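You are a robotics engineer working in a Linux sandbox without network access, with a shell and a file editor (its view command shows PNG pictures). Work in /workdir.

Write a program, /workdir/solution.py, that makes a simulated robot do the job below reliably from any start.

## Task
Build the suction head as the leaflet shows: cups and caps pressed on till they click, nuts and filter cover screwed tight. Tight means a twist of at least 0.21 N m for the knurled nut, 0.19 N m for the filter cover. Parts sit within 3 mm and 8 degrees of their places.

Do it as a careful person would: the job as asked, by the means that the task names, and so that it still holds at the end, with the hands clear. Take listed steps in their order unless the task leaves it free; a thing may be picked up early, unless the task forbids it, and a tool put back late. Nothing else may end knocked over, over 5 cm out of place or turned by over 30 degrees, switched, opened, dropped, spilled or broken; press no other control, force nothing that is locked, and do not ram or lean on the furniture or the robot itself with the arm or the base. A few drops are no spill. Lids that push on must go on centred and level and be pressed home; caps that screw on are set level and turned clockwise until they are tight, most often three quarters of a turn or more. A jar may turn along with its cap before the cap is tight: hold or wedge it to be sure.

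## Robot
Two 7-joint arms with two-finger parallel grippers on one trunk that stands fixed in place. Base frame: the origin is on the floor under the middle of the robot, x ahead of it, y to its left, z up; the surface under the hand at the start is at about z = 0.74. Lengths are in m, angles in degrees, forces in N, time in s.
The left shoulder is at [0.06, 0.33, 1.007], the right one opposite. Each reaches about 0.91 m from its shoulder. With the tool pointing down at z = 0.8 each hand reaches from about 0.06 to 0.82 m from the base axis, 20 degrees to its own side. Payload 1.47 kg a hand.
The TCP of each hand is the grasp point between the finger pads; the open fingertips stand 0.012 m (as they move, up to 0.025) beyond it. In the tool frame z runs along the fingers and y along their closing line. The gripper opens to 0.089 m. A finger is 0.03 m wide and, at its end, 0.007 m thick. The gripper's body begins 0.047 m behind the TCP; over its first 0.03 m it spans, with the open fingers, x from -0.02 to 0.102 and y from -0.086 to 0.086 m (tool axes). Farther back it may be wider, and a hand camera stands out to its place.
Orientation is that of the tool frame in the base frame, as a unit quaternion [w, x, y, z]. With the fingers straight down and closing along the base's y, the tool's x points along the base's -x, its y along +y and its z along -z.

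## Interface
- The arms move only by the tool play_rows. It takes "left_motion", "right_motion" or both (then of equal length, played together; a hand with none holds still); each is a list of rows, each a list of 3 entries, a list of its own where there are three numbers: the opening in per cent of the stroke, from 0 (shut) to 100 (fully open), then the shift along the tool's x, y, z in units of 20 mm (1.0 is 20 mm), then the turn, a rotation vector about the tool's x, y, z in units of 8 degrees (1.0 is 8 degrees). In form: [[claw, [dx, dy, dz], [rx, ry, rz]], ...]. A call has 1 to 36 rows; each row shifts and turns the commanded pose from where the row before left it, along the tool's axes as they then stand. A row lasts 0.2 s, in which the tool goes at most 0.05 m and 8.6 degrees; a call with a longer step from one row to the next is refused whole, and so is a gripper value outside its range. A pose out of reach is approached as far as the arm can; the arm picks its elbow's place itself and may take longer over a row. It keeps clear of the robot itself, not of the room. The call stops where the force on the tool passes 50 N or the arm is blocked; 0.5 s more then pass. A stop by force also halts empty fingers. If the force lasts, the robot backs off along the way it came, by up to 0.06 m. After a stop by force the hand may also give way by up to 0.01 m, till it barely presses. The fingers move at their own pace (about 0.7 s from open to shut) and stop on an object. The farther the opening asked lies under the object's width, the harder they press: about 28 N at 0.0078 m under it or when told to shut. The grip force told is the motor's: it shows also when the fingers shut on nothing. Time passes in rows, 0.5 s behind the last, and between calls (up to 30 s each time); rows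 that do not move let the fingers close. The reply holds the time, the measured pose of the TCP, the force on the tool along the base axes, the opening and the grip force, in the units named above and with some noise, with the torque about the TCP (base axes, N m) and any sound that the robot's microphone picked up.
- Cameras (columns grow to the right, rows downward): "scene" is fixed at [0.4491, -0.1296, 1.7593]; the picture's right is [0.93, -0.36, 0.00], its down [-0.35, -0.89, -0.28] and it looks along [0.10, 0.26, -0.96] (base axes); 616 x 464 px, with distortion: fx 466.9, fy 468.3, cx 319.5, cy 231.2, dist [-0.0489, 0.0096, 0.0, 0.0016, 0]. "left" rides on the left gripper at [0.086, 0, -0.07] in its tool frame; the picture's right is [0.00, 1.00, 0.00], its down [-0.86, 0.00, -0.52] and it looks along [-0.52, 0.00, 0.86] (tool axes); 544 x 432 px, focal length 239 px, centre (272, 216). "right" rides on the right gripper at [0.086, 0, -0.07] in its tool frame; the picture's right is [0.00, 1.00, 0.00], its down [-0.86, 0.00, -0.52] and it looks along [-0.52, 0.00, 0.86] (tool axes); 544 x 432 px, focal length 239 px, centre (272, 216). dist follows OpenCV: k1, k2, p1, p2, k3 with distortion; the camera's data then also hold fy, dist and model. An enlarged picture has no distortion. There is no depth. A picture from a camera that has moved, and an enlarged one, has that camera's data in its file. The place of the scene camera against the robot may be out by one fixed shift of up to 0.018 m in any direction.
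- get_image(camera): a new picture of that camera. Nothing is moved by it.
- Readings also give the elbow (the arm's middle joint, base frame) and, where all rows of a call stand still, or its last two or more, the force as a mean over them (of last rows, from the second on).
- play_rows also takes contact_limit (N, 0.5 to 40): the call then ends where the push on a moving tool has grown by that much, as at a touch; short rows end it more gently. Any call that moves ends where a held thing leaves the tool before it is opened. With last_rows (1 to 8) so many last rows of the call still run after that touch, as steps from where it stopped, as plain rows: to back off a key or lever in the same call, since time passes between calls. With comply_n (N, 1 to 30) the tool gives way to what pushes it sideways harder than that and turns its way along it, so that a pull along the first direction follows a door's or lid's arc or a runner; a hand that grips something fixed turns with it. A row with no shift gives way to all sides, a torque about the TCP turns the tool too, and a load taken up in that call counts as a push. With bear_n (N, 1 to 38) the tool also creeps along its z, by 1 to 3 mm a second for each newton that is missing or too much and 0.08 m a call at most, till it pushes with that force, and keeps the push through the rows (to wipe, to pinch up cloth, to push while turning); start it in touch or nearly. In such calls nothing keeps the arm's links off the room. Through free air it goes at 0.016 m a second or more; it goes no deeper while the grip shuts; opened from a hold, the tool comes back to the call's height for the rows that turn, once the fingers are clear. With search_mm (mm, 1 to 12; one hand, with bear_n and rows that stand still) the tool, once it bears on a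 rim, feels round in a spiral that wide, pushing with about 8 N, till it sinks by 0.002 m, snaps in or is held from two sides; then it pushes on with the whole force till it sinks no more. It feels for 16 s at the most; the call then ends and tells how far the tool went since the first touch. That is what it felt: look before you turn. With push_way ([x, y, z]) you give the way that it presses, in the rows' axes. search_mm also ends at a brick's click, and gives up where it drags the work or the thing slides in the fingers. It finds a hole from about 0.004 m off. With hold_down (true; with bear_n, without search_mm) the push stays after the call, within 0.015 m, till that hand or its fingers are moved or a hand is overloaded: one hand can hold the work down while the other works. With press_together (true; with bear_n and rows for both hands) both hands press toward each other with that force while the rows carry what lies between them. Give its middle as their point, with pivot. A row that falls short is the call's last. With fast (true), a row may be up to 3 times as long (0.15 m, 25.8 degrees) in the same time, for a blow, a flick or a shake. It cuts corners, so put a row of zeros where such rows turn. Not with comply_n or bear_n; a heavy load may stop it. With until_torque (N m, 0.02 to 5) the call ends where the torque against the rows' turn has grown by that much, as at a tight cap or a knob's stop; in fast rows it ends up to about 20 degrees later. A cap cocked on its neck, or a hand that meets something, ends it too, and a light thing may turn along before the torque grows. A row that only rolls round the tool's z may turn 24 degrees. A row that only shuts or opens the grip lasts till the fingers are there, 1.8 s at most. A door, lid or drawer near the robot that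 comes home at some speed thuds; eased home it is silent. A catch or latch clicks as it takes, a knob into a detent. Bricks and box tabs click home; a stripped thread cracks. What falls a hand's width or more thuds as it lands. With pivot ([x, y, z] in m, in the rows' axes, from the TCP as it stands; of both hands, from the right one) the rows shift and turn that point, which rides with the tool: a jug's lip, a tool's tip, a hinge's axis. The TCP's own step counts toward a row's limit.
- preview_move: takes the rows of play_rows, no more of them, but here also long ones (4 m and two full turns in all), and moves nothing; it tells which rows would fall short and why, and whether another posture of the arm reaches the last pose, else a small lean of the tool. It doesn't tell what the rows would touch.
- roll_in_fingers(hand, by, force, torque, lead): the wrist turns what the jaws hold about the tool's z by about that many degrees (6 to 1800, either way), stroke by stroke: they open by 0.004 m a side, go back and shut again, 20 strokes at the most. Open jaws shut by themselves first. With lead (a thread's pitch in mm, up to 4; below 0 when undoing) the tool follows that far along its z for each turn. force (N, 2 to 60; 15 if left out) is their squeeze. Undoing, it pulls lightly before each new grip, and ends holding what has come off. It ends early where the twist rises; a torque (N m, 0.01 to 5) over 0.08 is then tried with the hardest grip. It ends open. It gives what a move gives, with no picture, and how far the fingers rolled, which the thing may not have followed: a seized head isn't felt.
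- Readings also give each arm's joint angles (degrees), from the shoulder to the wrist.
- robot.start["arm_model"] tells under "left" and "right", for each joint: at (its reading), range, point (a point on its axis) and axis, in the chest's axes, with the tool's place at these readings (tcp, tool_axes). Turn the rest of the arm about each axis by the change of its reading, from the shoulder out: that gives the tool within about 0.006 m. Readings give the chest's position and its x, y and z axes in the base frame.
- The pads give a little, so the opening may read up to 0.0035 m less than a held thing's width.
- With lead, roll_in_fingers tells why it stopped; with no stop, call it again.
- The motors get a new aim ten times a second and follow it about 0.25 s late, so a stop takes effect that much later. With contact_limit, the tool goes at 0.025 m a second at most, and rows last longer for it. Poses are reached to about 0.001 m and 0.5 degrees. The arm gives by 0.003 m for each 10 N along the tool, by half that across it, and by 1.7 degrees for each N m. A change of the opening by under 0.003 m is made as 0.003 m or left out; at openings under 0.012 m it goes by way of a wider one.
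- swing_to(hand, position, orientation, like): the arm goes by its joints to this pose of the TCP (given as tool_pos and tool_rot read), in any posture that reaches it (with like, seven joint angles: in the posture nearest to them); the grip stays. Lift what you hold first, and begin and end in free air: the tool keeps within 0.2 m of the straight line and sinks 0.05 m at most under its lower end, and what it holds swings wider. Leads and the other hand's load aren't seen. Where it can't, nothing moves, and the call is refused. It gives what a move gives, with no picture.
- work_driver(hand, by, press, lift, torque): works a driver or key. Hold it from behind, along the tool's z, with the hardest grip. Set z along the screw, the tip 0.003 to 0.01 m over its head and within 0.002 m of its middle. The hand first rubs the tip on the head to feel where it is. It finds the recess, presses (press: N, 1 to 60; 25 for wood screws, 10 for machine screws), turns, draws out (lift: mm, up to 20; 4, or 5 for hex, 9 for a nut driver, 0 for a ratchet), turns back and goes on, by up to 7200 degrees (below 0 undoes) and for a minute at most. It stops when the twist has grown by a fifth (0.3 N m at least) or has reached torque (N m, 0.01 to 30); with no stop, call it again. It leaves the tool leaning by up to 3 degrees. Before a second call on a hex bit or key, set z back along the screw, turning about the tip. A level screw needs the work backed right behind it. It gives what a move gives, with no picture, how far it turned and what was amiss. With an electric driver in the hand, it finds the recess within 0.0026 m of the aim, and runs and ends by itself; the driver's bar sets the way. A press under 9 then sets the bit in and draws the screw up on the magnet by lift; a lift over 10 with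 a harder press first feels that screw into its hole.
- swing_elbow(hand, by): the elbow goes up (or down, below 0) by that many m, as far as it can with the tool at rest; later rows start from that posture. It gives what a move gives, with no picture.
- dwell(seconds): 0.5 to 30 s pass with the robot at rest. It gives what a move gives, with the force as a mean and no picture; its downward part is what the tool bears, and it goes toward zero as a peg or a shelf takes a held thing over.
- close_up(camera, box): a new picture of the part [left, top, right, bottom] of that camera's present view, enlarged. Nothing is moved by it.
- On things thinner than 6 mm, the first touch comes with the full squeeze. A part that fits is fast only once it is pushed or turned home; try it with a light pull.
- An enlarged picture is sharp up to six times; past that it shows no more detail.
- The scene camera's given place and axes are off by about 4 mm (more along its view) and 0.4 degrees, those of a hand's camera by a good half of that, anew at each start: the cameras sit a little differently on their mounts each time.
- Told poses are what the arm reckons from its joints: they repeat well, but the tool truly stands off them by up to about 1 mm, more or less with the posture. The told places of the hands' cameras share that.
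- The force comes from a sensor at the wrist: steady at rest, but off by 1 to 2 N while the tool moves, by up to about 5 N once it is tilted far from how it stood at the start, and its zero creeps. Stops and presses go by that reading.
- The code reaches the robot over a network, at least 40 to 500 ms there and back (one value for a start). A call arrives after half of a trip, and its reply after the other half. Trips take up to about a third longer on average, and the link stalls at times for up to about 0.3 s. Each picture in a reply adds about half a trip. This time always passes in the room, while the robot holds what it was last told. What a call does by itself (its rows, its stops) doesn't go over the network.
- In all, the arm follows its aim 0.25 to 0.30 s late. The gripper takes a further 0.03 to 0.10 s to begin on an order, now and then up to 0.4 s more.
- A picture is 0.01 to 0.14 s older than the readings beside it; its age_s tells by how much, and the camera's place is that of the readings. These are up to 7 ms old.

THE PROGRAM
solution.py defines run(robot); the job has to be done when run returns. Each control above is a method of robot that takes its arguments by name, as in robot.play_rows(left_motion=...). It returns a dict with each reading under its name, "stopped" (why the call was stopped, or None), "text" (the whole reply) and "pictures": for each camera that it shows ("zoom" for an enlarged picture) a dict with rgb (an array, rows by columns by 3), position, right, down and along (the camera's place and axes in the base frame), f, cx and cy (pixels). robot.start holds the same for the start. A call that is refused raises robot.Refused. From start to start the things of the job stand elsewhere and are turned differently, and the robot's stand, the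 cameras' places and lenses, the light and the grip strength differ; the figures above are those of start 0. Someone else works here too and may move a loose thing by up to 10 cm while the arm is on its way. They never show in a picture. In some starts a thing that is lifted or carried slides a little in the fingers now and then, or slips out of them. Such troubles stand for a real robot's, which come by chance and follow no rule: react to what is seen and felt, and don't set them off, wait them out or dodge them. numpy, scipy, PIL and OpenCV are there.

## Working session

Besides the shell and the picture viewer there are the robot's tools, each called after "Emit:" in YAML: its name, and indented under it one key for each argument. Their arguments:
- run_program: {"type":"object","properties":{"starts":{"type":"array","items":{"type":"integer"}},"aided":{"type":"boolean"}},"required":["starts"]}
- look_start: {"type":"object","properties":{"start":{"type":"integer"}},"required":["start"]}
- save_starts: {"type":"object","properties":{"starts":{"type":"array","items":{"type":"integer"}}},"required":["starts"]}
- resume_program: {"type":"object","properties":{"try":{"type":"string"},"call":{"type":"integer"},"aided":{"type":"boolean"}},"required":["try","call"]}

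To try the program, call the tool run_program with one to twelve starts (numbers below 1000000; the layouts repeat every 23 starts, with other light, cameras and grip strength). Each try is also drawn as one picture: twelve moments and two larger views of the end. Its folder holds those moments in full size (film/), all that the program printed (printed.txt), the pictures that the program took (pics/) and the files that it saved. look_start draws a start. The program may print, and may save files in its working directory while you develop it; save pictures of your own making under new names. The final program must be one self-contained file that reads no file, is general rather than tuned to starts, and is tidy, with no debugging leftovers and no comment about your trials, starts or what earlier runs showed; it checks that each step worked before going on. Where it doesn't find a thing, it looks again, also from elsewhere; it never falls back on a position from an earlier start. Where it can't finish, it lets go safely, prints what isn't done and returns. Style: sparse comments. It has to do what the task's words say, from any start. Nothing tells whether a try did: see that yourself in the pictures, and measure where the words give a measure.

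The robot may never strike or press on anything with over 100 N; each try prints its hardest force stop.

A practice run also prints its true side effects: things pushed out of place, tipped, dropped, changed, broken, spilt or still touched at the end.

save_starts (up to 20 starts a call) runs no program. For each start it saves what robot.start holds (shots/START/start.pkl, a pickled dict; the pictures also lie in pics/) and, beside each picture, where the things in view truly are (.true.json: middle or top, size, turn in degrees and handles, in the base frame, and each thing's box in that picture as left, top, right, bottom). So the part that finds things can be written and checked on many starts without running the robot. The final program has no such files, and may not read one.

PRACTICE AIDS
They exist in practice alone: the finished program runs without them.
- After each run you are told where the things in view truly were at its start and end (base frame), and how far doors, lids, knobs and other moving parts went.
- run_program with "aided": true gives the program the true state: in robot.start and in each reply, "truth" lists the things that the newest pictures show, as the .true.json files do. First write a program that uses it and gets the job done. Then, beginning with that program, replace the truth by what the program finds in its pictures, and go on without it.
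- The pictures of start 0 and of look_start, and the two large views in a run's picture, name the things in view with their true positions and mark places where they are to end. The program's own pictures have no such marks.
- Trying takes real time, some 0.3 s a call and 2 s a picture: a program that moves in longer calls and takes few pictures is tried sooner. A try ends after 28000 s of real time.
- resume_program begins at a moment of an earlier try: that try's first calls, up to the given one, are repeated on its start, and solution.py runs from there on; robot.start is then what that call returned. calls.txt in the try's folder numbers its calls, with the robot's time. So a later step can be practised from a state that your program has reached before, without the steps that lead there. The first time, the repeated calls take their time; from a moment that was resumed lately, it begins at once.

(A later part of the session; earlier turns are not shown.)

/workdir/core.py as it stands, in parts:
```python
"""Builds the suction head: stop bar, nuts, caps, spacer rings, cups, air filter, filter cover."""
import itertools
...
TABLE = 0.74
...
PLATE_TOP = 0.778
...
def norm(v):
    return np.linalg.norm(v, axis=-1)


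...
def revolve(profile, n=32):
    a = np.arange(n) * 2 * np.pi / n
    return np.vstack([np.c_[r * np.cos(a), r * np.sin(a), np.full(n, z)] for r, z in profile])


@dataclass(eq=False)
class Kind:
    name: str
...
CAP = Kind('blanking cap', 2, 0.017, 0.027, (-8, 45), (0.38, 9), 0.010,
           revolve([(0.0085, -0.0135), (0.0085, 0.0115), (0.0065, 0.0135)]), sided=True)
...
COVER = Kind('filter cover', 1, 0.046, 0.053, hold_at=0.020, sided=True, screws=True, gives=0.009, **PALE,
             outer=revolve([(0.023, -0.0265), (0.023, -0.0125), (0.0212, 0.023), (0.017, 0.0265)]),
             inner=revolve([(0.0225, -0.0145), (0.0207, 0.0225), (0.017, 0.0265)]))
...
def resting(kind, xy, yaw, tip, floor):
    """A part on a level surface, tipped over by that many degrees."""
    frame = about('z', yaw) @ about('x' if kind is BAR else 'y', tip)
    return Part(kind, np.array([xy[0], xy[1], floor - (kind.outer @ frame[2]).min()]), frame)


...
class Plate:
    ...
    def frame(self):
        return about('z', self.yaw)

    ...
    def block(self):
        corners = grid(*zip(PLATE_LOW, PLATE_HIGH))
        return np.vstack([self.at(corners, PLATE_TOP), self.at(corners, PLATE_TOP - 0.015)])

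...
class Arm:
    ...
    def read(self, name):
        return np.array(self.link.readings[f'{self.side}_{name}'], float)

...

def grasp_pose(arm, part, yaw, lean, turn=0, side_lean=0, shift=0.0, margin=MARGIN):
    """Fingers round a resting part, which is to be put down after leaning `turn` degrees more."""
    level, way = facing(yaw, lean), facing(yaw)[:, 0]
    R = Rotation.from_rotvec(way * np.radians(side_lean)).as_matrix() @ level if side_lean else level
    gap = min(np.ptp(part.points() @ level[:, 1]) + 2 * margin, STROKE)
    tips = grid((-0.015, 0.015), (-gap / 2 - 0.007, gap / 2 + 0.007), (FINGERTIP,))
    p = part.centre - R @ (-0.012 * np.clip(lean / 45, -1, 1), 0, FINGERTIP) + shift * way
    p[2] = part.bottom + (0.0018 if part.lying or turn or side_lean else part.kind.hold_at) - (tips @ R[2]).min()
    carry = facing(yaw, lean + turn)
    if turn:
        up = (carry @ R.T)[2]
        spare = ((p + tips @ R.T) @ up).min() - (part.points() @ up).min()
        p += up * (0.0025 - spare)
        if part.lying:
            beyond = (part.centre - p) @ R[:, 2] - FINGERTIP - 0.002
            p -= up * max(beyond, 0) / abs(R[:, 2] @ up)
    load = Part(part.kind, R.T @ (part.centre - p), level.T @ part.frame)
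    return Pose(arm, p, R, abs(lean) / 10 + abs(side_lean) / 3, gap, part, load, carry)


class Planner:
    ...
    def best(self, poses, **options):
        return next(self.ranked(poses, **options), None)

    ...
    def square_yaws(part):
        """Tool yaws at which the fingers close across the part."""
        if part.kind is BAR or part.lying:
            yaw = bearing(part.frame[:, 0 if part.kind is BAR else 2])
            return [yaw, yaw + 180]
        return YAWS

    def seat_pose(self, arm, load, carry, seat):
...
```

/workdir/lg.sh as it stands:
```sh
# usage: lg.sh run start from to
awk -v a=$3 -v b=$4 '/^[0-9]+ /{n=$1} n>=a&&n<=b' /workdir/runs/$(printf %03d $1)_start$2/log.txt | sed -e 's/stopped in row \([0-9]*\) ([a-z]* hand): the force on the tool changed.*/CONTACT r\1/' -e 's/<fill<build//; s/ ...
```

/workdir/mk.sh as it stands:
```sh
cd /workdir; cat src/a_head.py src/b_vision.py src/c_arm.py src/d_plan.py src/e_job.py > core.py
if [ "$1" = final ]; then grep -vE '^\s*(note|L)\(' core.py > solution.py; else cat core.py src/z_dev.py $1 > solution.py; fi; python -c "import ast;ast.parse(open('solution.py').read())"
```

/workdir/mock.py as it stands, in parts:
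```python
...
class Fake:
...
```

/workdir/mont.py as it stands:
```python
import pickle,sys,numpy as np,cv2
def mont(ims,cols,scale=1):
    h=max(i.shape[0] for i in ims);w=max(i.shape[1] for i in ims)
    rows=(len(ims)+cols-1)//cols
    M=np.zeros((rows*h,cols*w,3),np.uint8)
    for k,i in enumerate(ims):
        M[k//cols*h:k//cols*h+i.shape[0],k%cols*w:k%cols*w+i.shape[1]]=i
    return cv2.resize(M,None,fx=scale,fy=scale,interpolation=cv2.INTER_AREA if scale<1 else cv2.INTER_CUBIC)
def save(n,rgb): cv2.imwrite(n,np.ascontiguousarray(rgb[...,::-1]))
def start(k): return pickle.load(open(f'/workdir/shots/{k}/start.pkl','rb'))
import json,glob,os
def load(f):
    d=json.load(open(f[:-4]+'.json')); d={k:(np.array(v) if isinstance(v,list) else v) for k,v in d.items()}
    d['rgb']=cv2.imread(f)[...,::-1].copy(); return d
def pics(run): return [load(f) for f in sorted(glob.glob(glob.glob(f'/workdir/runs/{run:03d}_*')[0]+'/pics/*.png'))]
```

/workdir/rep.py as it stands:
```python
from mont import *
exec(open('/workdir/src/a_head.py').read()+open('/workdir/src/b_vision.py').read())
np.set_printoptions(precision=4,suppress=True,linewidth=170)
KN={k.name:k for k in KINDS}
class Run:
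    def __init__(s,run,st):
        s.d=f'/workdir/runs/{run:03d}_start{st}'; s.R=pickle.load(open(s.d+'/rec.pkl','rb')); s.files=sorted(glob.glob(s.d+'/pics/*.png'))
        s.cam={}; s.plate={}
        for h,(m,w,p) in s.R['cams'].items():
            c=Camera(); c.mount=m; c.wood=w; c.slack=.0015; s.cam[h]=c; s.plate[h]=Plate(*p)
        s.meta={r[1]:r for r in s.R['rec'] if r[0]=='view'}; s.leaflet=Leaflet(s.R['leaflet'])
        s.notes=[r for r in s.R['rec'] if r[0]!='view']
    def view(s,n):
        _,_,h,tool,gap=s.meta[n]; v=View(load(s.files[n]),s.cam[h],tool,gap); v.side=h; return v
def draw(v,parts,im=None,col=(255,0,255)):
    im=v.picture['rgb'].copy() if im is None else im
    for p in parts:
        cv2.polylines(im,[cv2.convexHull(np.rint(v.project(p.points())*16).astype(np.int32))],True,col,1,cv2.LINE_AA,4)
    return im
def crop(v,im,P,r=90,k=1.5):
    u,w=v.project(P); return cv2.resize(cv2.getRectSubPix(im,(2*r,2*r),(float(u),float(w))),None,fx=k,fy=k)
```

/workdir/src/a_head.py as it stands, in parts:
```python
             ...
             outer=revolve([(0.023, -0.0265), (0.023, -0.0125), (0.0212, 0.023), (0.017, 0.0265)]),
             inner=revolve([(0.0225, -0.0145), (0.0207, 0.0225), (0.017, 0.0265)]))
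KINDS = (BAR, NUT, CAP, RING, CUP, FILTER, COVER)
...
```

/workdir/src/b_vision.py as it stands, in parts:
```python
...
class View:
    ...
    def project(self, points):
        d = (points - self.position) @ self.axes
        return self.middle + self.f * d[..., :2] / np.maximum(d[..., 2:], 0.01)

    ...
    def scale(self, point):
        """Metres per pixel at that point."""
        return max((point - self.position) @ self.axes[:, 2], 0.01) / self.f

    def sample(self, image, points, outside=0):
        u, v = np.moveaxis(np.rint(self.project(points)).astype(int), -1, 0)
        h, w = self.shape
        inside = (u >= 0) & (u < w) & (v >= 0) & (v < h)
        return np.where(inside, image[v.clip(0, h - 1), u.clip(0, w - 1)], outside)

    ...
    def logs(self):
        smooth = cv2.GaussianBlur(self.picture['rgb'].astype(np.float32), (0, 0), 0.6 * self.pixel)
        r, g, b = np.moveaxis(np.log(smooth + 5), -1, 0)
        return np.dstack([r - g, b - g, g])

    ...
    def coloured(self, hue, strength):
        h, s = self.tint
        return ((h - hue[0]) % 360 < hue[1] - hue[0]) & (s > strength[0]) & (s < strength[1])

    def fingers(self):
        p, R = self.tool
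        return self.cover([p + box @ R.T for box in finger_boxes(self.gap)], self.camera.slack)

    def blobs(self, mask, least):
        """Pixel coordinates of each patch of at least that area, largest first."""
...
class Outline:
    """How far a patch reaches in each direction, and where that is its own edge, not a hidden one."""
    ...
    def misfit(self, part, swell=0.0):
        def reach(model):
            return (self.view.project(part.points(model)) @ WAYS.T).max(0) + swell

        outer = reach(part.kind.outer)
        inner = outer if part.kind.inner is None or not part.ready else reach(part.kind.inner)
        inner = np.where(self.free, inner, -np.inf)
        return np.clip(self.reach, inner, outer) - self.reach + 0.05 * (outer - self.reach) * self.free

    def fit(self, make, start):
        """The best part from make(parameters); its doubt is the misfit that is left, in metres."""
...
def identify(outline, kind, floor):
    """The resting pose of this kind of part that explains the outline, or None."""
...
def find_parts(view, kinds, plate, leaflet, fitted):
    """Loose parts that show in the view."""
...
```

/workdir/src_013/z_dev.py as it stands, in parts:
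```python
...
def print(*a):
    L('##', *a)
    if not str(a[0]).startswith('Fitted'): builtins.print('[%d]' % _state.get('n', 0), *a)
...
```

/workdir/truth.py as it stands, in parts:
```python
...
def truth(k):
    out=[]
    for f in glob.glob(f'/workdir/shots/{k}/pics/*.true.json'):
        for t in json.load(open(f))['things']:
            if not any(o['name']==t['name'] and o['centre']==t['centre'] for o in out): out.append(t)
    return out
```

```bash
cd /workdir && for x in "119 209" "120 179" "120 331" "121 337"; do set -- $x; echo == $x; sh lg.sh 19 $1 $(($2-8)) $(($2+7)) 200 | grep -v "look<.*F \[" | grep -E "plan|grip<take|lift<take|left the|##|seen|feel<take" | cut -c1-200; done; cat > t1.py <<'EOF'
from rep import *
R=Run(19,114); T=[]
for n in (35,36):
    v=R.view(n); P=find_parts(v,[CAP],R.plate[v.side],R.leaflet,[]); print([(p.centre,p.frame[:,2]) for p in P])
    im=draw(v,P); cv2.polylines(im,[cv2.convexHull(v.project(R.plate[v.side].block()).astype(np.int32))],True,(0,255,0))
    T.append(cv2.resize(im,(544,432)) if n==35 else cv2.resize(crop(v,im,np.array([.66,-.058,.75]),70,3),(432,432)))
cv2.imwrite('view/a.png',np.hstack(T)[...,::-1])
EOF
python t1.py
```

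```text
== 119 209
 seen in 35 cap [ 0.8341 -0.274 0.7485] up0.0 d0.7 missing []
 plan ('right', 'cap [ 0.8341 -0.274 0.7485] up0.0 d0.7', array([ 0.8203, -0.2695, 0.771 ]), 'toolz', array([ 0.48, -0.15, -0.87]), 'cost 0.7') False 0.0s
203 t607 r grip<take [ 0.8201 -0.27 0.7957] F [0.2, 1.1, -0.5] Tz -0.06 g 0.0297 0.1 
204 t609 r move<feel<take [ 0.8202 -0.2698 0.7706] F [0.2, 1.2, -0.8] Tz -0.07 g 0.0297 0.1 
205 t610 r grip<take [ 0.8201 -0.2697 0.7706] F [0.1, 1.3, -0.6] Tz -0.08 g 0.0167 27.9 
206 t612 r move<lift<take [ 0.8207 -0.2695 0.831 ] F [0.4, 1.2, -0.6] Tz -0.07 g 0.0167 27.7 
209 t617 r swing<swing_over<travel<put_down [ 0.7292 -0.1329 0.8834] F [0.0, 0.2, -0.8] Tz 0.0 g 0.0 23.2 [22, 40, 0, 80, -29, 50, -70] ['heard: thud', 'stopped (right hand): the held thing left the t
## Setback: the blanking cap slipped out of the fingers.
 seen in 36 cover [ 0.6122 -0.2782 0.7665] up1.0 d0.6; cup [ 0.6904 -0.282 0.757 ] up1.0 d0.7; cup [ 0.5745 -0.2019 0.757 ] up1.0 d0.8; cup [ 0.6364 -0.4174 0.757 ] up1.0 d0.8 missing ['blanking cap']
== 120 179
171 t528 l move<feel<take [ 0.3507 -0.0746 0.775 ] F [-1.0, -0.3, 0.2] Tz 0.0 g 0.0288 0.1 
172 t529 l grip<take [ 0.3506 -0.0745 0.7749] F [-0.9, -0.3, 0.1] Tz 0.01 g 0.0169 24.1 
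173 t530 l move<lift<take [ 0.3505 -0.0742 0.8348] F [-0.8, 0.0, 0.4] Tz 0.0 g 0.0169 23.8 
175 t533 l swing<swing_over<travel<insert [0.6232 0.0204 0.8624] F [-0.8, 0.3, -0.6] Tz 0.0 g 0.0 19.2 [28, 40, 1, 77, 0, 63, -136] ['stopped (left hand): the held thing left the tool; the commanded p
## Setback: the blanking cap slipped out of the fingers.
 seen in 32 ring [0.6217 0.287 0.746 ] up1.0 d0.6; filter [ 0.673 -0.2073 0.757 ] up1.0 d0.6; ring [0.703 0.0916 0.746 ] up1.0 d0.3; cap [ 0.69 -0.1397 0.7485] up0.0 d0.9; cap [ 0.6113 -0.0273 0.7865]
 plan ('right', 'cap [ 0.69 -0.1397 0.7485] up0.0 d0.9', array([ 0.6912, -0.1385, 0.769 ]), 'toolz', array([-0.13, -0.12, -0.98]), 'cost 3.1') False 1.9s
== 120 331
 seen in 46 ring [0.445 0.0199 0.746 ] up1.0 d0.2 missing []
 plan ('left', 'ring [0.445 0.0199 0.746 ] up1.0 d0.2', array([0.445 , 0.0199, 0.767 ]), 'toolz', array([ 0., 0., -1.]), 'cost -0.5') True 0.2s
328 t739 l grip<take [0.4451 0.0202 0.7871] F [-0.6, -0.2, -0.2] Tz 0.0 g 0.0317 0.0 
329 t741 l move<feel<take [0.4455 0.0198 0.7671] F [-1.0, -0.4, -0.1] Tz 0.01 g 0.0317 0.1 
330 t742 l grip<take [0.4454 0.0199 0.7669] F [-0.7, -0.6, 0.0] Tz 0.01 g 0.0191 23.5 
331 t743 l move<lift<take [0.4451 0.0199 0.8276] F [-1.0, -0.3, -0.2] Tz 0.0 g 0.0 19.3 ['stopped in row 3 (left hand): the held thing left the tool; the commanded pose is now the measured one']
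## Setback: the spacer ring slipped out of the fingers.
 seen in 47 cup [ 0.4784 -0.1089 0.757 ] up1.0 d0.6; ring [0.4453 0.0195 0.746 ] up1.0 d0.6 missing []
 plan ('left', 'ring [0.4453 0.0195 0.746 ] up1.0 d0.6', array([0.4453, 0.0195, 0.767 ]), 'toolz', array([ 0., 0., -1.]), 'cost 0.0') True 0.1s
 seen in 48 ring [0.445 0.0198 0.746 ] up1.0 d0.2 missing []
 plan ('left', 'ring [0.445 0.0198 0.746 ] up1.0 d0.2', array([0.445 , 0.0198, 0.767 ]), 'toolz', array([ 0., 0., -1.]), 'cost -0.5') True 0.1s
== 121 337
 seen in 49 ring [0.7811 0.4104 0.746 ] up1.0 d0.2 missing []
 plan ('left', 'ring [0.7811 0.4104 0.746 ] up1.0 d0.2', array([0.78 , 0.4104, 0.7684]), 'toolz', array([ 0.1 , -0. , -0.99]), 'cost 0.4') True 0.1s
333 t850 l grip<take [0.78 0.4111 0.7887] F [0.2, -0.5, 0.0] Tz -0.02 g 0.032 0.0 
334 t853 l move<feel<take [0.7803 0.4104 0.7684] F [0.0, -0.4, 0.2] Tz -0.02 g 0.0317 0.1 
335 t854 l grip<take [0.7803 0.4104 0.7683] F [0.1, -0.2, 0.2] Tz -0.02 g 0.0 22.9 
336 t856 l grip<take [0.7803 0.4104 0.7683] F [-0.1, -0.4, 0.3] Tz -0.02 g 0.032 0.1 
337 t857 l move<lift<take [0.7799 0.4108 0.8277] F [-0.3, -0.1, -0.4] Tz -0.04 g 0.032 0.0 
## Setback: the fingers did not close on the spacer ring.
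 seen in 50 ring [0.7323 0.3726 0.746 ] up1.0 d0.6 missing []
 plan ('left', 'ring [0.7323 0.3726 0.746 ] up1.0 d0.6', array([0.7323, 0.3726, 0.767 ]), 'toolz', array([ 0., 0., -1.]), 'cost 0.0') True 0.0s
 seen in 51 ring [0.733 0.3726 0.746 ] up1.0 d0.2 missing []
 plan ('left', 'ring [0.733 0.3726 0.746 ] up1.0 d0.2', array([0.733 , 0.3726, 0.767 ]), 'toolz', array([ 0., 0., -1.]), 'cost -0.5') True 0.1s
[(array([ 0.6726, -0.058 ,  0.7485]), array([-0.8273, -0.5618,  0.    ]))]
[(array([ 0.6591, -0.0581,  0.7485]), array([-0.8844, -0.4668,  0.    ]))]
```

View /workdir/view/a.png

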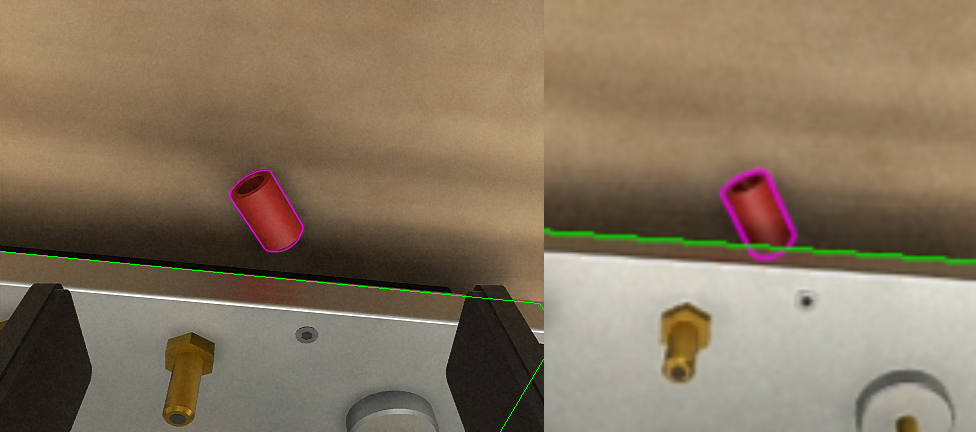

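```bash
cd /workdir && cat > t2.py <<'EOF'
from rep import *
T=[]
for st,n,xy in ((116,68,(.55,-.225)),(116,74,(.55,-.225)),(116,78,(.55,-.225)),(113,66,(.682,-.102)),(113,70,(.682,-.102)),(117,65,(.637,-.17))):
    R=Run(19,st); v=R.view(n); p=resting(COVER,xy,0,0,TABLE)
    m=v.coloured(COVER.hue,COVER.strength)&~v.fingers()
    im=draw(v,[p]); im2=im.copy(); im2[m]=(0.5*im2[m]+(0,100,0)).astype(np.uint8)
    B=v.blobs(m,80); 
    B=[b for b in B if norm(b.mean(0)-v.project(p.centre))<130][:3]
    for b in B:
        o=Outline(v,b,v.fingers()); f=o.fit(lambda x: resting(COVER,x,0,0,TABLE),xy)
        print(st,n,len(b),'free',o.free.sum(),f.centre,'doubt %.2f lim %.2f'%(f.doubt*1e3,(0.0005+.6*v.scale(p.centre))*1e3), identify(o,COVER,TABLE) is not None)
    T.append(np.vstack([crop(v,im,p.centre,140,.75),crop(v,im2,p.centre,140,.75)]))
cv2.imwrite('view/a.png',np.hstack(T)[...,::-1])
EOF
python t2.py
```

```text
116 68 11970 free 32 [ 0.5462 -0.2278  0.7665] doubt 2.16 lim 0.72 False
116 68 1079 free 32 [ 0.5635 -0.2118  0.7665] doubt 6.41 lim 0.72 False
116 74 101 free 32 [ 0.5762 -0.1888  0.7665] doubt 6.60 lim 0.94 False
113 66 12301 free 32 [ 0.6745 -0.102   0.7665] doubt 2.37 lim 0.71 False
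113 66 1336 free 32 [ 0.6959 -0.1012  0.7665] doubt 6.05 lim 0.71 False
113 70 11851 free 32 [ 0.6741 -0.0979  0.7665] doubt 2.89 lim 0.71 False
113 70 1367 free 32 [ 0.6968 -0.1101  0.7665] doubt 6.32 lim 0.71 False
117 65 11217 free 32 [ 0.6283 -0.1704  0.7665] doubt 3.03 lim 0.72 False
117 65 1772 free 32 [ 0.6531 -0.1708  0.7665] doubt 5.78 lim 0.72 False
```

View /workdir/view/a.png

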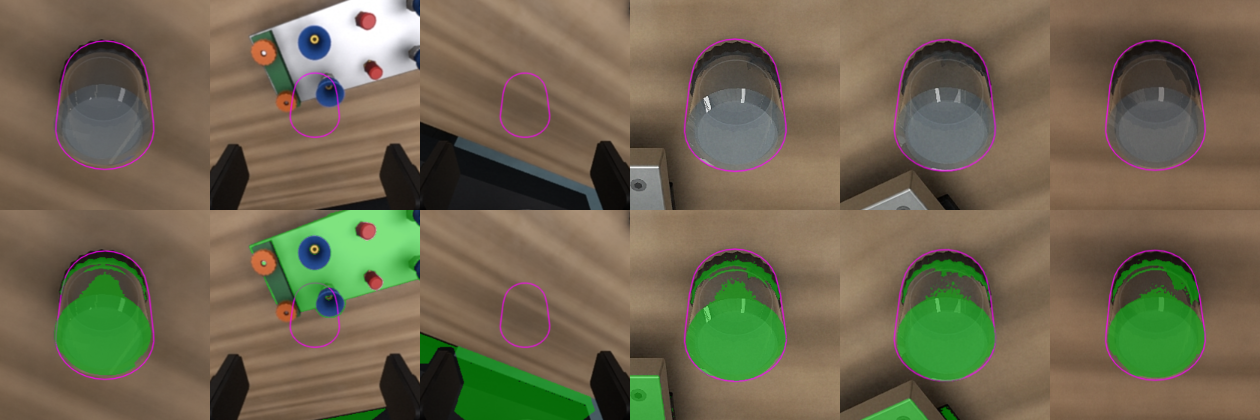

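```bash
cd /workdir && cat truth.py; cat > t3.py <<'EOF'
from rep import *
from truth import truth
import re,sys
V={'old':COVER.inner,'disc':revolve([(0.0207,0.0225),(0.017,0.0265)])}
def job(a):
    run,st=a; R=Run(run,st); log=open(R.d+'/log.txt').read()
    t=np.array([x for x in truth(st%23) if x['name']=='filter cover'][0]['centre'])
    close=[int(n) for n in re.findall(r"plan \('\w+', 'cover[^\n]*\n(?:\d+ t[^\n]*\n)+\d+ \w look<approach\S* pic (\d+)",log)][:3]
    out=[]
    for n in [3,4,5,6]+close:
        v=R.view(n); s='%d/%d'%(st,n)
        for k,m in V.items():
            COVER.inner=m
            P=find_parts(v,[COVER],R.plate[v.side],R.leaflet,[])
            s+=' | '+' '.join('%.1f,%.1f%s d%.1f'%(*((p.centre-t)[:2]*1e3),'' if p.ready else ' up%.0f'%p.frame[2,2],p.doubt*1e3) for p in P)
        if s.count('d'): out.append(s)
    return out
from multiprocessing import Pool
with Pool(2) as p:
    for o in p.map(job,[(13,s) for s in range(104,112)]+[(19,s) for s in range(112,124)]): print('\n'.join(o))
EOF
python t3.py
```

```text
import json,glob
def truth(k):
    out=[]
    for f in glob.glob(f'/workdir/shots/{k}/pics/*.true.json'):
        for t in json.load(open(f))['things']:
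            if not any(o['name']==t['name'] and o['centre']==t['centre'] for o in out): out.append(t)
    return out
104/3 | -0.7,-1.3 d0.7 | -0.4,-0.4 d0.5
104/5 | 0.6,0.7 d0.8 | 0.8,-0.2 d0.6
104/72 | 0.8,0.9 d0.2 | 0.7,1.1 d0.2
105/5 | -0.7,0.3 d0.7 | -0.3,0.7 d0.6
105/74 | 0.2,1.0 d0.2 | 0.2,1.0 d0.2
105/76 | -0.4,1.1 d0.2 | -0.4,1.1 d0.2
105/78 | 0.4,1.4 d0.2 | 0.3,1.1 d0.2
106/5 | 0.4,-0.5 d0.7 | -0.0,0.2 d0.5
106/6 | 0.5,-1.1 d2.3 | 1.1,-0.6 d2.2
106/68 | -0.6,0.3 d0.3 | -0.6,0.2 d0.3
106/70 | -0.3,-0.6 d0.2 | -0.4,-0.7 d0.2
106/74 | 0.2,-0.3 d0.2 | 0.4,-0.2 d0.2
107/4 | 0.7,-4.0 d3.0 | 0.7,-4.0 d3.0
107/6 | 0.2,0.2 d0.6 | -0.1,0.5 d0.5
107/73 | 0.4,-0.1 d0.2 | 0.4,-0.1 d0.2
107/75 | 0.5,0.1 d0.2 | 0.5,0.1 d0.2
107/77 | 0.5,0.2 d0.2 | 0.5,0.2 d0.2
108/4 | -0.1,0.3 d0.8 | -0.2,0.7 d0.7
108/6 | 0.8,-1.9 d0.7 | 0.7,-2.5 d0.7
108/70 | 0.0,-1.3 d0.2 | 0.0,-1.3 d0.2
108/72 | 0.0,-1.4 d0.2 | 0.0,-1.4 d0.2
108/74 | 0.0,-1.4 d0.2 | 0.0,-1.4 d0.2
109/4 | -0.9,2.9 d0.8 | -1.4,3.4 d0.7
109/6 | 0.6,0.9 d0.8 | 0.1,0.5 d0.6
109/72 | 0.1,0.6 d0.1 | 0.1,0.6 d0.1
109/74 | -0.1,0.6 d0.1 | -0.1,0.6 d0.1
109/76 | 0.1,0.8 d0.1 | 0.1,0.8 d0.1
110/4 | -2.9,-2.6 d3.2 | -3.5,-2.8 d3.0
110/5 | -0.1,0.3 d1.2 | -0.5,0.5 d1.1
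110/6 | -0.4,1.0 d0.9 | 0.8,0.9 d0.6
110/67 | 0.7,0.8 d0.3 | 0.9,0.8 d0.3
111/3 | 1.2,-1.1 d0.8 | 1.3,-0.3 d0.6
111/5 | 0.4,-0.6 d1.0 | 0.7,-1.9 d0.6
111/6 | -5.7,2.0 d3.0 | -5.8,2.9 d2.9
111/69 | -0.7,-0.7 d0.4 | -0.5,-0.7 d0.4
111/71 | -0.1,-0.6 d0.4 | -0.0,-0.6 d0.4
111/73 | 0.2,-0.6 d0.4 | 0.2,-0.6 d0.4
112/3 | -0.9,-1.4 d0.8 | -0.9,-1.1 d0.8
112/5 | 0.1,0.8 d0.8 | -0.1,-0.1 d0.6
112/6 | -4.8,2.7 d3.2 | -5.1,3.2 d2.9
112/74 | 0.9,-0.5 d0.3 | 1.2,-0.5 d0.3
113/4 | -1.0,0.5 d0.8 | -0.7,1.2 d0.7
113/5 | -2.6,-2.0 d2.5 | -6.2,-3.8 d2.2
113/6 | -2.2,0.9 d1.0 | -1.7,-0.7 d0.6
113/66 |  | -0.5,0.0 d0.5
113/70 |  | -0.7,0.1 d0.6
113/74 | -1.1,0.2 d0.4 | -1.1,-0.4 d0.3
114/6 |  | -0.3,1.3 d0.8
115/4 | -3.3,-1.8 d3.1 | -3.3,-1.8 d3.1
115/5 | -0.5,0.1 d0.6 | -0.8,-0.1 d0.5
115/6 | -0.9,-0.3 d0.7 | -0.3,-0.3 d0.7
115/66 | 0.1,0.4 d0.3 | 0.3,0.6 d0.2
116/4 | -0.7,3.0 d0.8 | -0.7,3.2 d0.8
116/6 | -0.1,1.1 d0.8 | -0.9,0.7 d0.7
116/68 |  | -298.5,-117.5 d0.5
117/4 | -0.6,-2.4 d2.2 | -0.5,-1.8 d2.2
117/5 | 0.3,-1.0 d0.8 | -0.6,-0.9 d0.5
117/6 | -0.1,-0.4 d1.0 | 1.2,-0.5 d0.6
117/65 |  | -0.0,-0.2 d0.6
117/67 | -0.1,0.3 d0.3 | -0.1,0.3 d0.3
118/3 | -0.3,-0.6 d2.1 | -0.1,-0.4 d2.1
118/5 | 0.1,0.9 d1.0 | 0.3,-0.5 d0.6
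118/6 | -0.5,0.2 up0 d4.1 | -0.5,0.2 up0 d4.1
119/5 | 0.7,0.8 d0.6 | 0.4,1.3 d0.5
119/6 | -0.2,0.2 d0.9 | 0.8,1.0 d0.7
119/74 | 53.4,57.8 d0.2 | 53.3,57.7 d0.2
120/4 | -0.5,0.7 d0.7 | -0.9,1.0 d0.6
120/6 | -0.8,-2.1 d0.8 | -1.0,-2.8 d0.7
120/73 | -0.9,-0.8 d0.1 | -0.9,-0.8 d0.1
120/74 | -364.4,-19.6 d0.3 | -364.4,-19.4 d0.3
121/3 | -0.4,0.2 d0.8 | -0.4,0.7 d0.7
121/5 | -0.6,0.8 d1.0 | 1.0,-0.1 d0.6
121/71 | 0.4,0.3 d0.3 | 0.5,0.3 d0.3
122/5 | -0.2,-0.0 d0.7 | -0.1,0.5 d0.6
122/64 | 0.6,-0.6 d0.3 | 0.7,-0.6 d0.3
123/4 | -1.7,-1.5 d3.1 | -2.1,-1.2 d3.0
123/5 | -0.2,0.1 d1.0 | -1.3,0.4 d0.5
123/6 |  | -1.3,0.1 d0.9
123/65 | 0.2,-0.1 d0.3 | 0.6,0.1 d0.2
```

```bash
cd /workdir && python - <<'EOF'
def sub(path, old, new):
    s=open(path).read(); assert s.count(old)==1, (path, old); open(path,'w').write(s.replace(old,new))
sub('src/a_head.py',"inner=revolve([(0.0225, -0.0145), (0.0207, 0.0225), (0.017, 0.0265)])","inner=revolve([(0.0207, 0.0225), (0.017, 0.0265)])")
sub('src/b_vision.py',"""        return np.clip(self.reach, inner, outer) - self.reach + 0.05 * (outer - self.reach) * self.free
""","""        slack = np.minimum(outer - self.reach, 8) * self.free
        return np.clip(self.reach, inner, outer) - self.reach + 0.05 * slack
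""")
EOF
sed -i "s/^V=.*/V={'new':COVER.inner}/; s/for n in \[3,4,5,6\]+close/for n in close[:2]/" t3.py; python t3.py | tr '\n' ';'; echo; grep "seen in 7[0-8] " runs/019_start116/log.txt | cut -c1-250
```

```text
104/72 | 0.7,1.2 d0.2;105/74 | 0.0,0.9 d0.2;105/76 | -0.4,1.1 d0.2;106/68 | -0.7,0.1 d0.3;106/70 | -0.4,-0.8 d0.2;107/73 | 0.5,-0.1 d0.2;107/75 | 0.5,0.1 d0.2;108/70 | 0.0,-1.3 d0.2;108/72 | 0.0,-1.4 d0.2;109/72 | 0.1,0.6 d0.1;109/74 | -0.1,0.6 d0.1;110/67 | 1.1,0.8 d0.3;111/69 | -0.5,-0.7 d0.4;111/71 | 0.0,-0.6 d0.4;112/74 | 1.3,-0.4 d0.2;113/66 | -0.4,-0.0 d0.2;113/70 | -0.5,-0.0 d0.3;;115/66 | 0.4,0.7 d0.2;116/68 | -298.2,-117.3 d0.3;117/65 | 0.6,-0.2 d0.3;117/67 | -0.1,0.3 d0.3;;119/74 | 53.3,57.7 d0.2;120/73 | -0.9,-0.8 d0.1;120/74 | -364.3,-19.2 d0.2;121/71 | 0.7,0.3 d0.3;122/64 | 0.9,-0.6 d0.2;123/65 | 0.7,0.1 d0.2;
  seen in 70  missing ['filter cover']
  seen in 71  missing ['filter cover']
  seen in 72 cover [ 0.55   -0.2249  0.7665] up1.0 d0.8 missing []
  seen in 73  missing []
  seen in 74  missing ['filter cover']
  seen in 75  missing ['filter cover']
  seen in 76  missing ['filter cover']
  seen in 77 cover [ 0.5486 -0.2242  0.7665] up1.0 d1.1 missing []
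  seen in 78  missing ['filter cover']
```

```bash
cd /workdir && cat > t4.py <<'EOF'
import sys
from rep import *
exec(open('core.py').read().replace('@dataclass(eq=False)\nclass Kind','@dataclass(eq=False)\nclass Kind'))
from mock import Fake
import mock
R=Run(19,118); print(R.plate, R.leaflet)
g=mock.__dict__
F=Fake(3); J=g['Job'](F); B=J.bench
B.plate=g['Plate'](R.plate['left'].xy,R.plate['left'].yaw)
for a in J.arms: a.plate=g['Plate'](R.plate[a.side].xy,R.plate[a.side].yaw)
B.leaflet=g['Leaflet'](R.leaflet.ends)
names={x.name:x for x in g['KINDS']}
from truth import truth
for t in truth(3):
    if t['name'] in names:
        kd=names[t['name']]; y=t['yaw']
        B.loose.append(g['resting'](kd,t['centre'],y+90 if kd.name=='stop bar' else y,90 if kd.name=='blanking cap' else 0,TABLE))
bar=[p for p in B.loose if p.kind.name=='stop bar'][0]; seat=g['SEATS'][0]
for part in (bar,g['resting'](bar.kind,(.55,.25),74,0,TABLE)):
  B.loose=[p for p in B.loose if p.kind is not bar.kind]+[part]
  for arm in J.arms:
    for lean in (0,6,-6,12,-12,18):
        gr=J.planner.best((g['grasp_pose'](arm,part,yaw,lean) for yaw in J.planner.square_yaws(part)),without=part,sight=True)
        pl=gr and J.planner.seat_pose(arm,gr.load,gr.carry,seat)
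        print(part.centre,arm.side,lean,gr and round(gr.cost,1),pl and round(pl.cost,1))
EOF
python t4.py
```

```text
{'left': Plate(xy=array([ 0.6  , -0.025]), yaw=np.float64(-0.0855796388822775)), 'right': Plate(xy=array([ 0.6  , -0.025]), yaw=np.float64(0.033107825891751916))} Leaflet(ends=array([[ 0.814, -0.164,  0.74 ],
       [ 0.884,  0.269,  0.74 ]]))
[ 0.761 -0.05   0.748] left 0 None None
[ 0.761 -0.05   0.748] left 6 None None
[ 0.761 -0.05   0.748] left -6 None None
[ 0.761 -0.05   0.748] left 12 None None
[ 0.761 -0.05   0.748] left -12 None None
[ 0.761 -0.05   0.748] left 18 None None
[ 0.761 -0.05   0.748] right 0 None None
[ 0.761 -0.05   0.748] right 6 None None
[ 0.761 -0.05   0.748] right -6 None None
[ 0.761 -0.05   0.748] right 12 None None
[ 0.761 -0.05   0.748] right -12 None None
[ 0.761 -0.05   0.748] right 18 3.0 2.5
[0.55  0.25  0.748] left 0 0.2 2.1
[0.55  0.25  0.748] left 6 0.8 2.1
[0.55  0.25  0.748] left -6 0.8 2.1
[0.55  0.25  0.748] left 12 1.4 2.1
[0.55  0.25  0.748] left -12 1.4 2.1
[0.55  0.25  0.748] left 18 2.0 2.1
[0.55  0.25  0.748] right 0 None None
[0.55  0.25  0.748] right 6 None None
[0.55  0.25  0.748] right -6 None None
[0.55  0.25  0.748] right 12 2.3 2.5
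[0.55  0.25  0.748] right -12 2.2 2.1
[0.55  0.25  0.748] right 18 2.1 2.5
```

```bash
cd /workdir && grep -E "seen in [3-6] " runs/019_start118/log.txt | tr ';' '\n' | sed 's/  */ /g' | tr '\n' ';'; echo; sh lg.sh 19 116 504 527 200 | grep -v "look<.*F \[" | cut -c1-190; sh lg.sh 19 118 44 72 200 | grep -v "look<.*F \[" | cut -c1-150 | head -30
```

```text
 seen in 3 cap [ 0.4474 -0.1416 0.7485] up0.0 d0.7; ring [0.5902 0.1411 0.746 ] up1.0 d0.8; ring [0.4694 0.0776 0.746 ] up1.0 d0.8; nut [0.38 0.1667 0.7485] up1.0 d0.8; cover [ 0.5057 -0.1316 0.7665] up1.0 d2.1; ring [0.6941 0.1706 0.746 ] up1.0 d2.4; nut [0.6742 0.0385 0.7485] up1.0 d3.2 missing ['stop bar', 'blanking cap', 'spacer ring', 'suction cup', 'air filter']; seen in 4 cup [ 0.696 -0.039 0.757] up1.0 d0.9; ring [0.6961 0.1702 0.746 ] up1.0 d0.9; ring [0.7509 0.1821 0.746 ] up1.0 d0.9; ring [0.5903 0.1408 0.746 ] up1.0 d0.9; bar [ 0.7605 -0.0515 0.748 ] up1.0 d1.2; nut [0.6733 0.0382 0.7485] up1.0 d1.8; cap [ 0.7262 -0.2096 0.7485] up0.0 d2.1 missing ['suction cup', 'air filter']; seen in 5 cup [ 0.5473 -0.3095 0.757 ] up1.0 d0.7; cup [ 0.4528 -0.3432 0.757 ] up1.0 d0.8; ring [0.4692 0.0785 0.746 ] up1.0 d0.8; cup [ 0.5231 -0.2316 0.757 ] up1.0 d0.8; cap [ 0.4474 -0.1411 0.7485] up0.0 d1.0; nut [0.3791 0.1678 0.7485] up1.0 d1.0; cover [ 0.5061 -0.1301 0.7665] up1.0 d1.0; filter [ 0.6881 -0.3358 0.757 ] up1.0 d2.4; nut [0.6733 0.0382 0.7485] up1.0 d1.8 missing []; seen in 6 cup [ 0.5223 -0.2329 0.757 ] up1.0 d0.7; ring [0.7499 0.1836 0.746 ] up1.0 d0.7; ring [0.6945 0.1715 0.746 ] up1.0 d0.8; cup [ 0.5469 -0.3108 0.757 ] up1.0 d0.8; cup [ 0.6958 -0.038 0.757 ] up1.0 d0.9; filter [ 0.6875 -0.3366 0.757 ] up1.0 d0.9; cap [ 0.4462 -0.1422 0.7485] up0.0 d0.9; nut [0.6727 0.0382 0.7485] up1.0 d1.0; cap [ 0.7271 -0.2086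 0.7485] up0.0 d1.1; bar [ 0.7601 -0.0498 0.748 ] up1.0 d1.3; ring [0.602 0.1066 0.784 ] up1.0 d3.4; cover [ 0.5061 -0.1301 0.7665] up1.0 d1.0 missing [];
504 t1060 l grip<overview<search [0.2996 0.6002 1.0198] F [-0.8, -0.3, -0.1] Tz 0.0 g 0.089 0.1 
505 t1063 l swing<swing_over<travel<overview [0.4902 0.0995 1.0202] F [-0.7, -0.5, 0.3] Tz 0.03 g 0.089 0.0 [31, -7, 0, 120, -9, 56, 35] 
507 l look<overview<search<approach pic 72
508 t1066 l swing<swing_over<travel<overview [0.7097 0.1002 1.0199] F [-0.6, -0.7, 0.6] Tz 0.07 g 0.089 0.1 [22, 22, 0, 90, -18, 40, 33] 
510 l look<overview<search<approach pic 73
 seen in 72 cover [ 0.55 -0.2249 0.7665] up1.0 d0.8 missing []
 seen in 73 missing []
 plan ('right', 'cover [ 0.55 -0.2249 0.7665] up1.0 d0.8', array([ 0.55 , -0.2249, 0.785 ]), 'toolz', array([ 0., 0., -1.]), 'cost 0.3') True 0.1s
511 t1071 l swing<swing_over<travel<park [0.2999 0.6002 1.0204] F [-0.6, -0.4, 0.3] Tz 0.0 g 0.089 0.0 [-49, -23, 0, 131, 0, 72, -48] 
512 t1074 r swing<swing_over<travel<approach [ 0.5495 -0.2255 0.845 ] F [0.8, 0.0, -0.9] Tz -0.01 g 0.089 0.1 [11, 15, 1, 120, 0, 45, 12] 
514 r look<approach pic 74
 seen in 74 missing ['filter cover']
## The filter cover is not where it was; looking again.
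515 t1079 r move<lift<approach [ 0.5502 -0.2254 0.9244] F [0.6, 0.3, -0.8] Tz -0.01 g 0.089 0.0 
517 r look<approach pic 75
 seen in 75 missing ['filter cover']
518 t1083 r swing<swing_over<travel<overview [ 0.4212 -0.3195 1.0203] F [0.7, 0.2, -0.8] Tz -0.01 g 0.089 0.1 [2, -34, 0, 143, 0, 57, 2] 
520 r look<overview<search<approach pic 76
521 t1088 r swing<swing_over<travel<overview [ 0.6398 -0.3203 1.0201] F [0.7, 0.2, -0.8] Tz -0.02 g 0.089 0.0 [1, 0, 0, 120, -1, 29, 2] 
523 r look<overview<search<approach pic 77
 seen in 76 missing ['filter cover']
 seen in 77 cover [ 0.5486 -0.2242 0.7665] up1.0 d1.1 missing []
 plan ('right', 'cover [ 0.5486 -0.2242 0.7665] up1.0 d1.1', array([ 0.5486, -0.2242, 0.785 ]), 'toolz', array([ 0., 0., -1.]), 'cost 0.1') True 0.0s
524 t1092 r swing<swing_over<travel<approach [ 0.548 -0.2236 0.8451] F [1.1, 0.3, -1.1] Tz -0.01 g 0.089 0.1 [10, 15, 3, 120, -1, 45, 43] 
526 r look<approach pic 78
 seen in 78 missing ['filter cover']
## The filter cover is not where it was; looking again.
527 t1096 r move<lift<approach [ 0.5477 -0.2242 0.9247] F [0.6, -0.1, -1.2] Tz -0.01 g 0.089 0.1 
45 l look<gaze<calibrate<get_bearings pic 16
46 t72 l swing<swing_over<travel<gaze [0.5879 0.0196 0.9156] F [-0.1, 0.2, -0.2] Tz 0.0 g 0.0888 0.0 [31, 30, 0, 84, 0, 65, 83] 
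48 l look<gaze<calibrate<get_bearings pic 17
49 t76 l swing<swing_over<travel<gaze [ 0.5934 -0.098 0.9169] F [0.2, -0.2, -0.4] Tz 0.0 g 0.0888 0.2 [40, 42, -1, 67, 1, 65, 136] 
51 l look<gaze<calibrate<get_bearings pic 18
 seen in 3 cap [ 0.4474 -0.1416 0.7485] up0.0 d0.7; ring [0.5902 0.1411 0.746 ] up1.0 d0.8; ring [0.4694 0.0776 0.746 ] up1.0 d0.8; nut [0.38 0.1667 0
 seen in 4 cup [ 0.696 -0.039 0.757] up1.0 d0.9; ring [0.6961 0.1702 0.746 ] up1.0 d0.9; ring [0.7509 0.1821 0.746 ] up1.0 d0.9; ring [0.5903 0.1408 0
 seen in 5 cup [ 0.5473 -0.3095 0.757 ] up1.0 d0.7; cup [ 0.4528 -0.3432 0.757 ] up1.0 d0.8; ring [0.4692 0.0785 0.746 ] up1.0 d0.8; cup [ 0.5231 -0.2
 seen in 6 cup [ 0.5223 -0.2329 0.757 ] up1.0 d0.7; ring [0.7499 0.1836 0.746 ] up1.0 d0.7; ring [0.6945 0.1715 0.746 ] up1.0 d0.8; cup [ 0.5469 -0.31
 plan ('right', 'bar [ 0.7601 -0.0498 0.748 ] up1.0 d1.3', array([ 0.7593, -0.0532, 0.7706]), 'toolz', array([ 0.08, 0.33, -0.94]), 'cost 3.1') False 
52 t87 l swing<swing_over<travel<park [0.2997 0.6006 1.0198] F [0.2, -0.3, -0.3] Tz 0.0 g 0.0888 0.1 [-48, -23, 0, 130, 0, 72, -49] 
53 t90 r swing<swing_over<travel<approach [ 0.759 -0.0541 0.8314] F [-0.3, -0.4, -0.4] Tz -0.01 g 0.0888 0.2 [17, 62, -1, 47, 21, 62, -68] 
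55 r look<approach pic 19
 seen in 19 nut [0.6745 0.0373 0.7485] up1.0 d0.4; bar [ 0.761 -0.0508 0.748 ] up1.0 d0.4; cup [ 0.6965 -0.039 0.757 ] up1.0 d0.7 missing []
 plan ('right', 'bar [ 0.761 -0.0508 0.748 ] up1.0 d0.4', array([ 0.7603, -0.0542, 0.7706]), 'toolz', array([ 0.08, 0.33, -0.94]), 'cost 2.2') False 0
56 t96 r move<go<take [ 0.7603 -0.0545 0.7943] F [-0.4, -0.3, -0.5] Tz -0.01 g 0.0328 0.0 
57 t96 r grip<take [ 0.7604 -0.0547 0.7944] F [-0.4, -0.2, -0.6] Tz -0.01 g 0.0328 0.0 
58 t99 r move<feel<take [ 0.7605 -0.0545 0.7701] F [-0.2, -0.6, -0.8] Tz 0.01 g 0.0328 0.1 
59 t100 r grip<take [ 0.7602 -0.0545 0.7703] F [-0.3, -0.6, -0.4] Tz -0.01 g 0.024 27.8 
60 t102 r move<lift<take [ 0.7603 -0.0546 0.8306] F [-0.2, -0.4, -0.6] Tz -0.01 g 0.024 28.0 
61 t104 r move<go<swing_over [ 0.7603 -0.0552 0.8697] F [-0.4, -0.3, -1.0] Tz -0.01 g 0.024 27.8 
62 t106 r swing<swing_over<travel<put_down [0.5489 0.247 0.8703] F [-0.2, 0.0, -1.0] Tz 0.01 g 0.024 28.3 [48, 53, 0, 60, 13, 50, -37] 
63 t107 r move<go<swing_over [0.5489 0.2463 0.83 ] F [-0.5, -0.6, -0.8] Tz -0.02 g 0.024 27.7 
64 t108 r move<go<put_down [0.5486 0.2466 0.7944] F [-0.3, -0.4, -0.6] Tz -0.01 g 0.024 27.6 
65 t112 r move<feel<put_down [0.5496 0.2474 0.7705] F [-0.5, -0.4, 0.1] Tz -0.02 g 0.024 27.5 ['CONTACT r16
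66 t114 r move<feel<put_down [0.5489 0.2466 0.7705] F [-0.5, -0.9, 0.4] Tz -0.02 g 0.024 28.0 ['CONTACT r4
67 t115 r move<feel<put_down [0.5491 0.247 0.7705] F [-0.5, -0.6, 0.2] Tz -0.02 g 0.024 28.3 ['CONTACT r4
68 t116 r grip<let_go<put_down [0.549 0.247 0.7703] F [-0.4, -0.5, -0.4] Tz -0.02 g 0.036 0.0 
69 t118 r move<lift<let_go [0.5495 0.2469 0.8307] F [-0.3, -0.6, -0.3] Tz -0.01 g 0.036 0.1 
 plan ('left', 'bar [0.5499 0.2508 0.7481] up1.0 d10.0', array([0.5499, 0.2508, 0.767 ]), 'toolz', array([ 0., 0., -1.]), 'cost 0.5') False 1.0s
```

```bash
cd /workdir && cat > t5.py <<'EOF'
from rep import *
T=[]
for run,st in [(19,s) for s in (112,113,115,116,117,119,120,121,122,123)]+[(13,104),(13,107)]:
    R=Run(run,st); N=[n for n in R.notes if n[0]=='seated' and n[4][0]=='spacer ring']
    n=N[1]; v=R.view(n[1]); c=n[4][1]
    T.append(cv2.resize(v.picture['rgb'],(318,252),interpolation=cv2.INTER_AREA))
    top=v.sample(v.logs,c+revolve([(0.008,0.006)],16),0) if 0 else np.array([np.median(v.sample(v.logs[...,i],c+revolve([(0.008,0.006)],16))) for i in range(3)])
    pl=np.array([np.median(v.sample(v.logs[...,i],c+revolve([(0.021,PLATE_TOP-c[2])],16))) for i in range(3)])
    print(st,'top-plate',top-pl,'plate',pl)
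cv2.imwrite('view/a.png',np.vstack([np.hstack(T[i:i+4]) for i in (0,4,8)])[...,::-1])
EOF
python t5.py
```

```text
112 top-plate [ 0.021  -0.04    0.0512] plate [ 0.0737 -0.0425  5.0687]
113 top-plate [ 0.0162 -0.0338 -0.2955] plate [-0.0393  0.0466  5.4478]
115 top-plate [ 0.0319 -0.0375  0.2581] plate [-0.1024  0.0473  4.8305]
116 top-plate [-0.0091  0.0019  0.0029] plate [ 0.1922 -0.2096  4.5876]
117 top-plate [ 0.025  -0.0425  0.2207] plate [-0.0042 -0.027   4.6156]
119 top-plate [ 0.0253 -0.0372  0.2547] plate [-0.05   -0.0396  4.727 ]
120 top-plate [ 0.0241 -0.0392  0.1281] plate [-0.0072  0.0202  4.997 ]
121 top-plate [ 0.0238 -0.0315  0.3711] plate [-0.0129 -0.0621  4.8421]
122 top-plate [ 0.0252 -0.042   0.1713] plate [-0.0141  0.0144  5.2103]
123 top-plate [ 0.0187 -0.0412 -0.2221] plate [-0.0577  0.013   5.1941]
104 top-plate [ 0.0209 -0.0463 -0.2587] plate [ 0.0246 -0.0536  5.2375]
107 top-plate [ 0.0217 -0.0422  0.09  ] plate [ 0.0301 -0.0505  5.0528]
```

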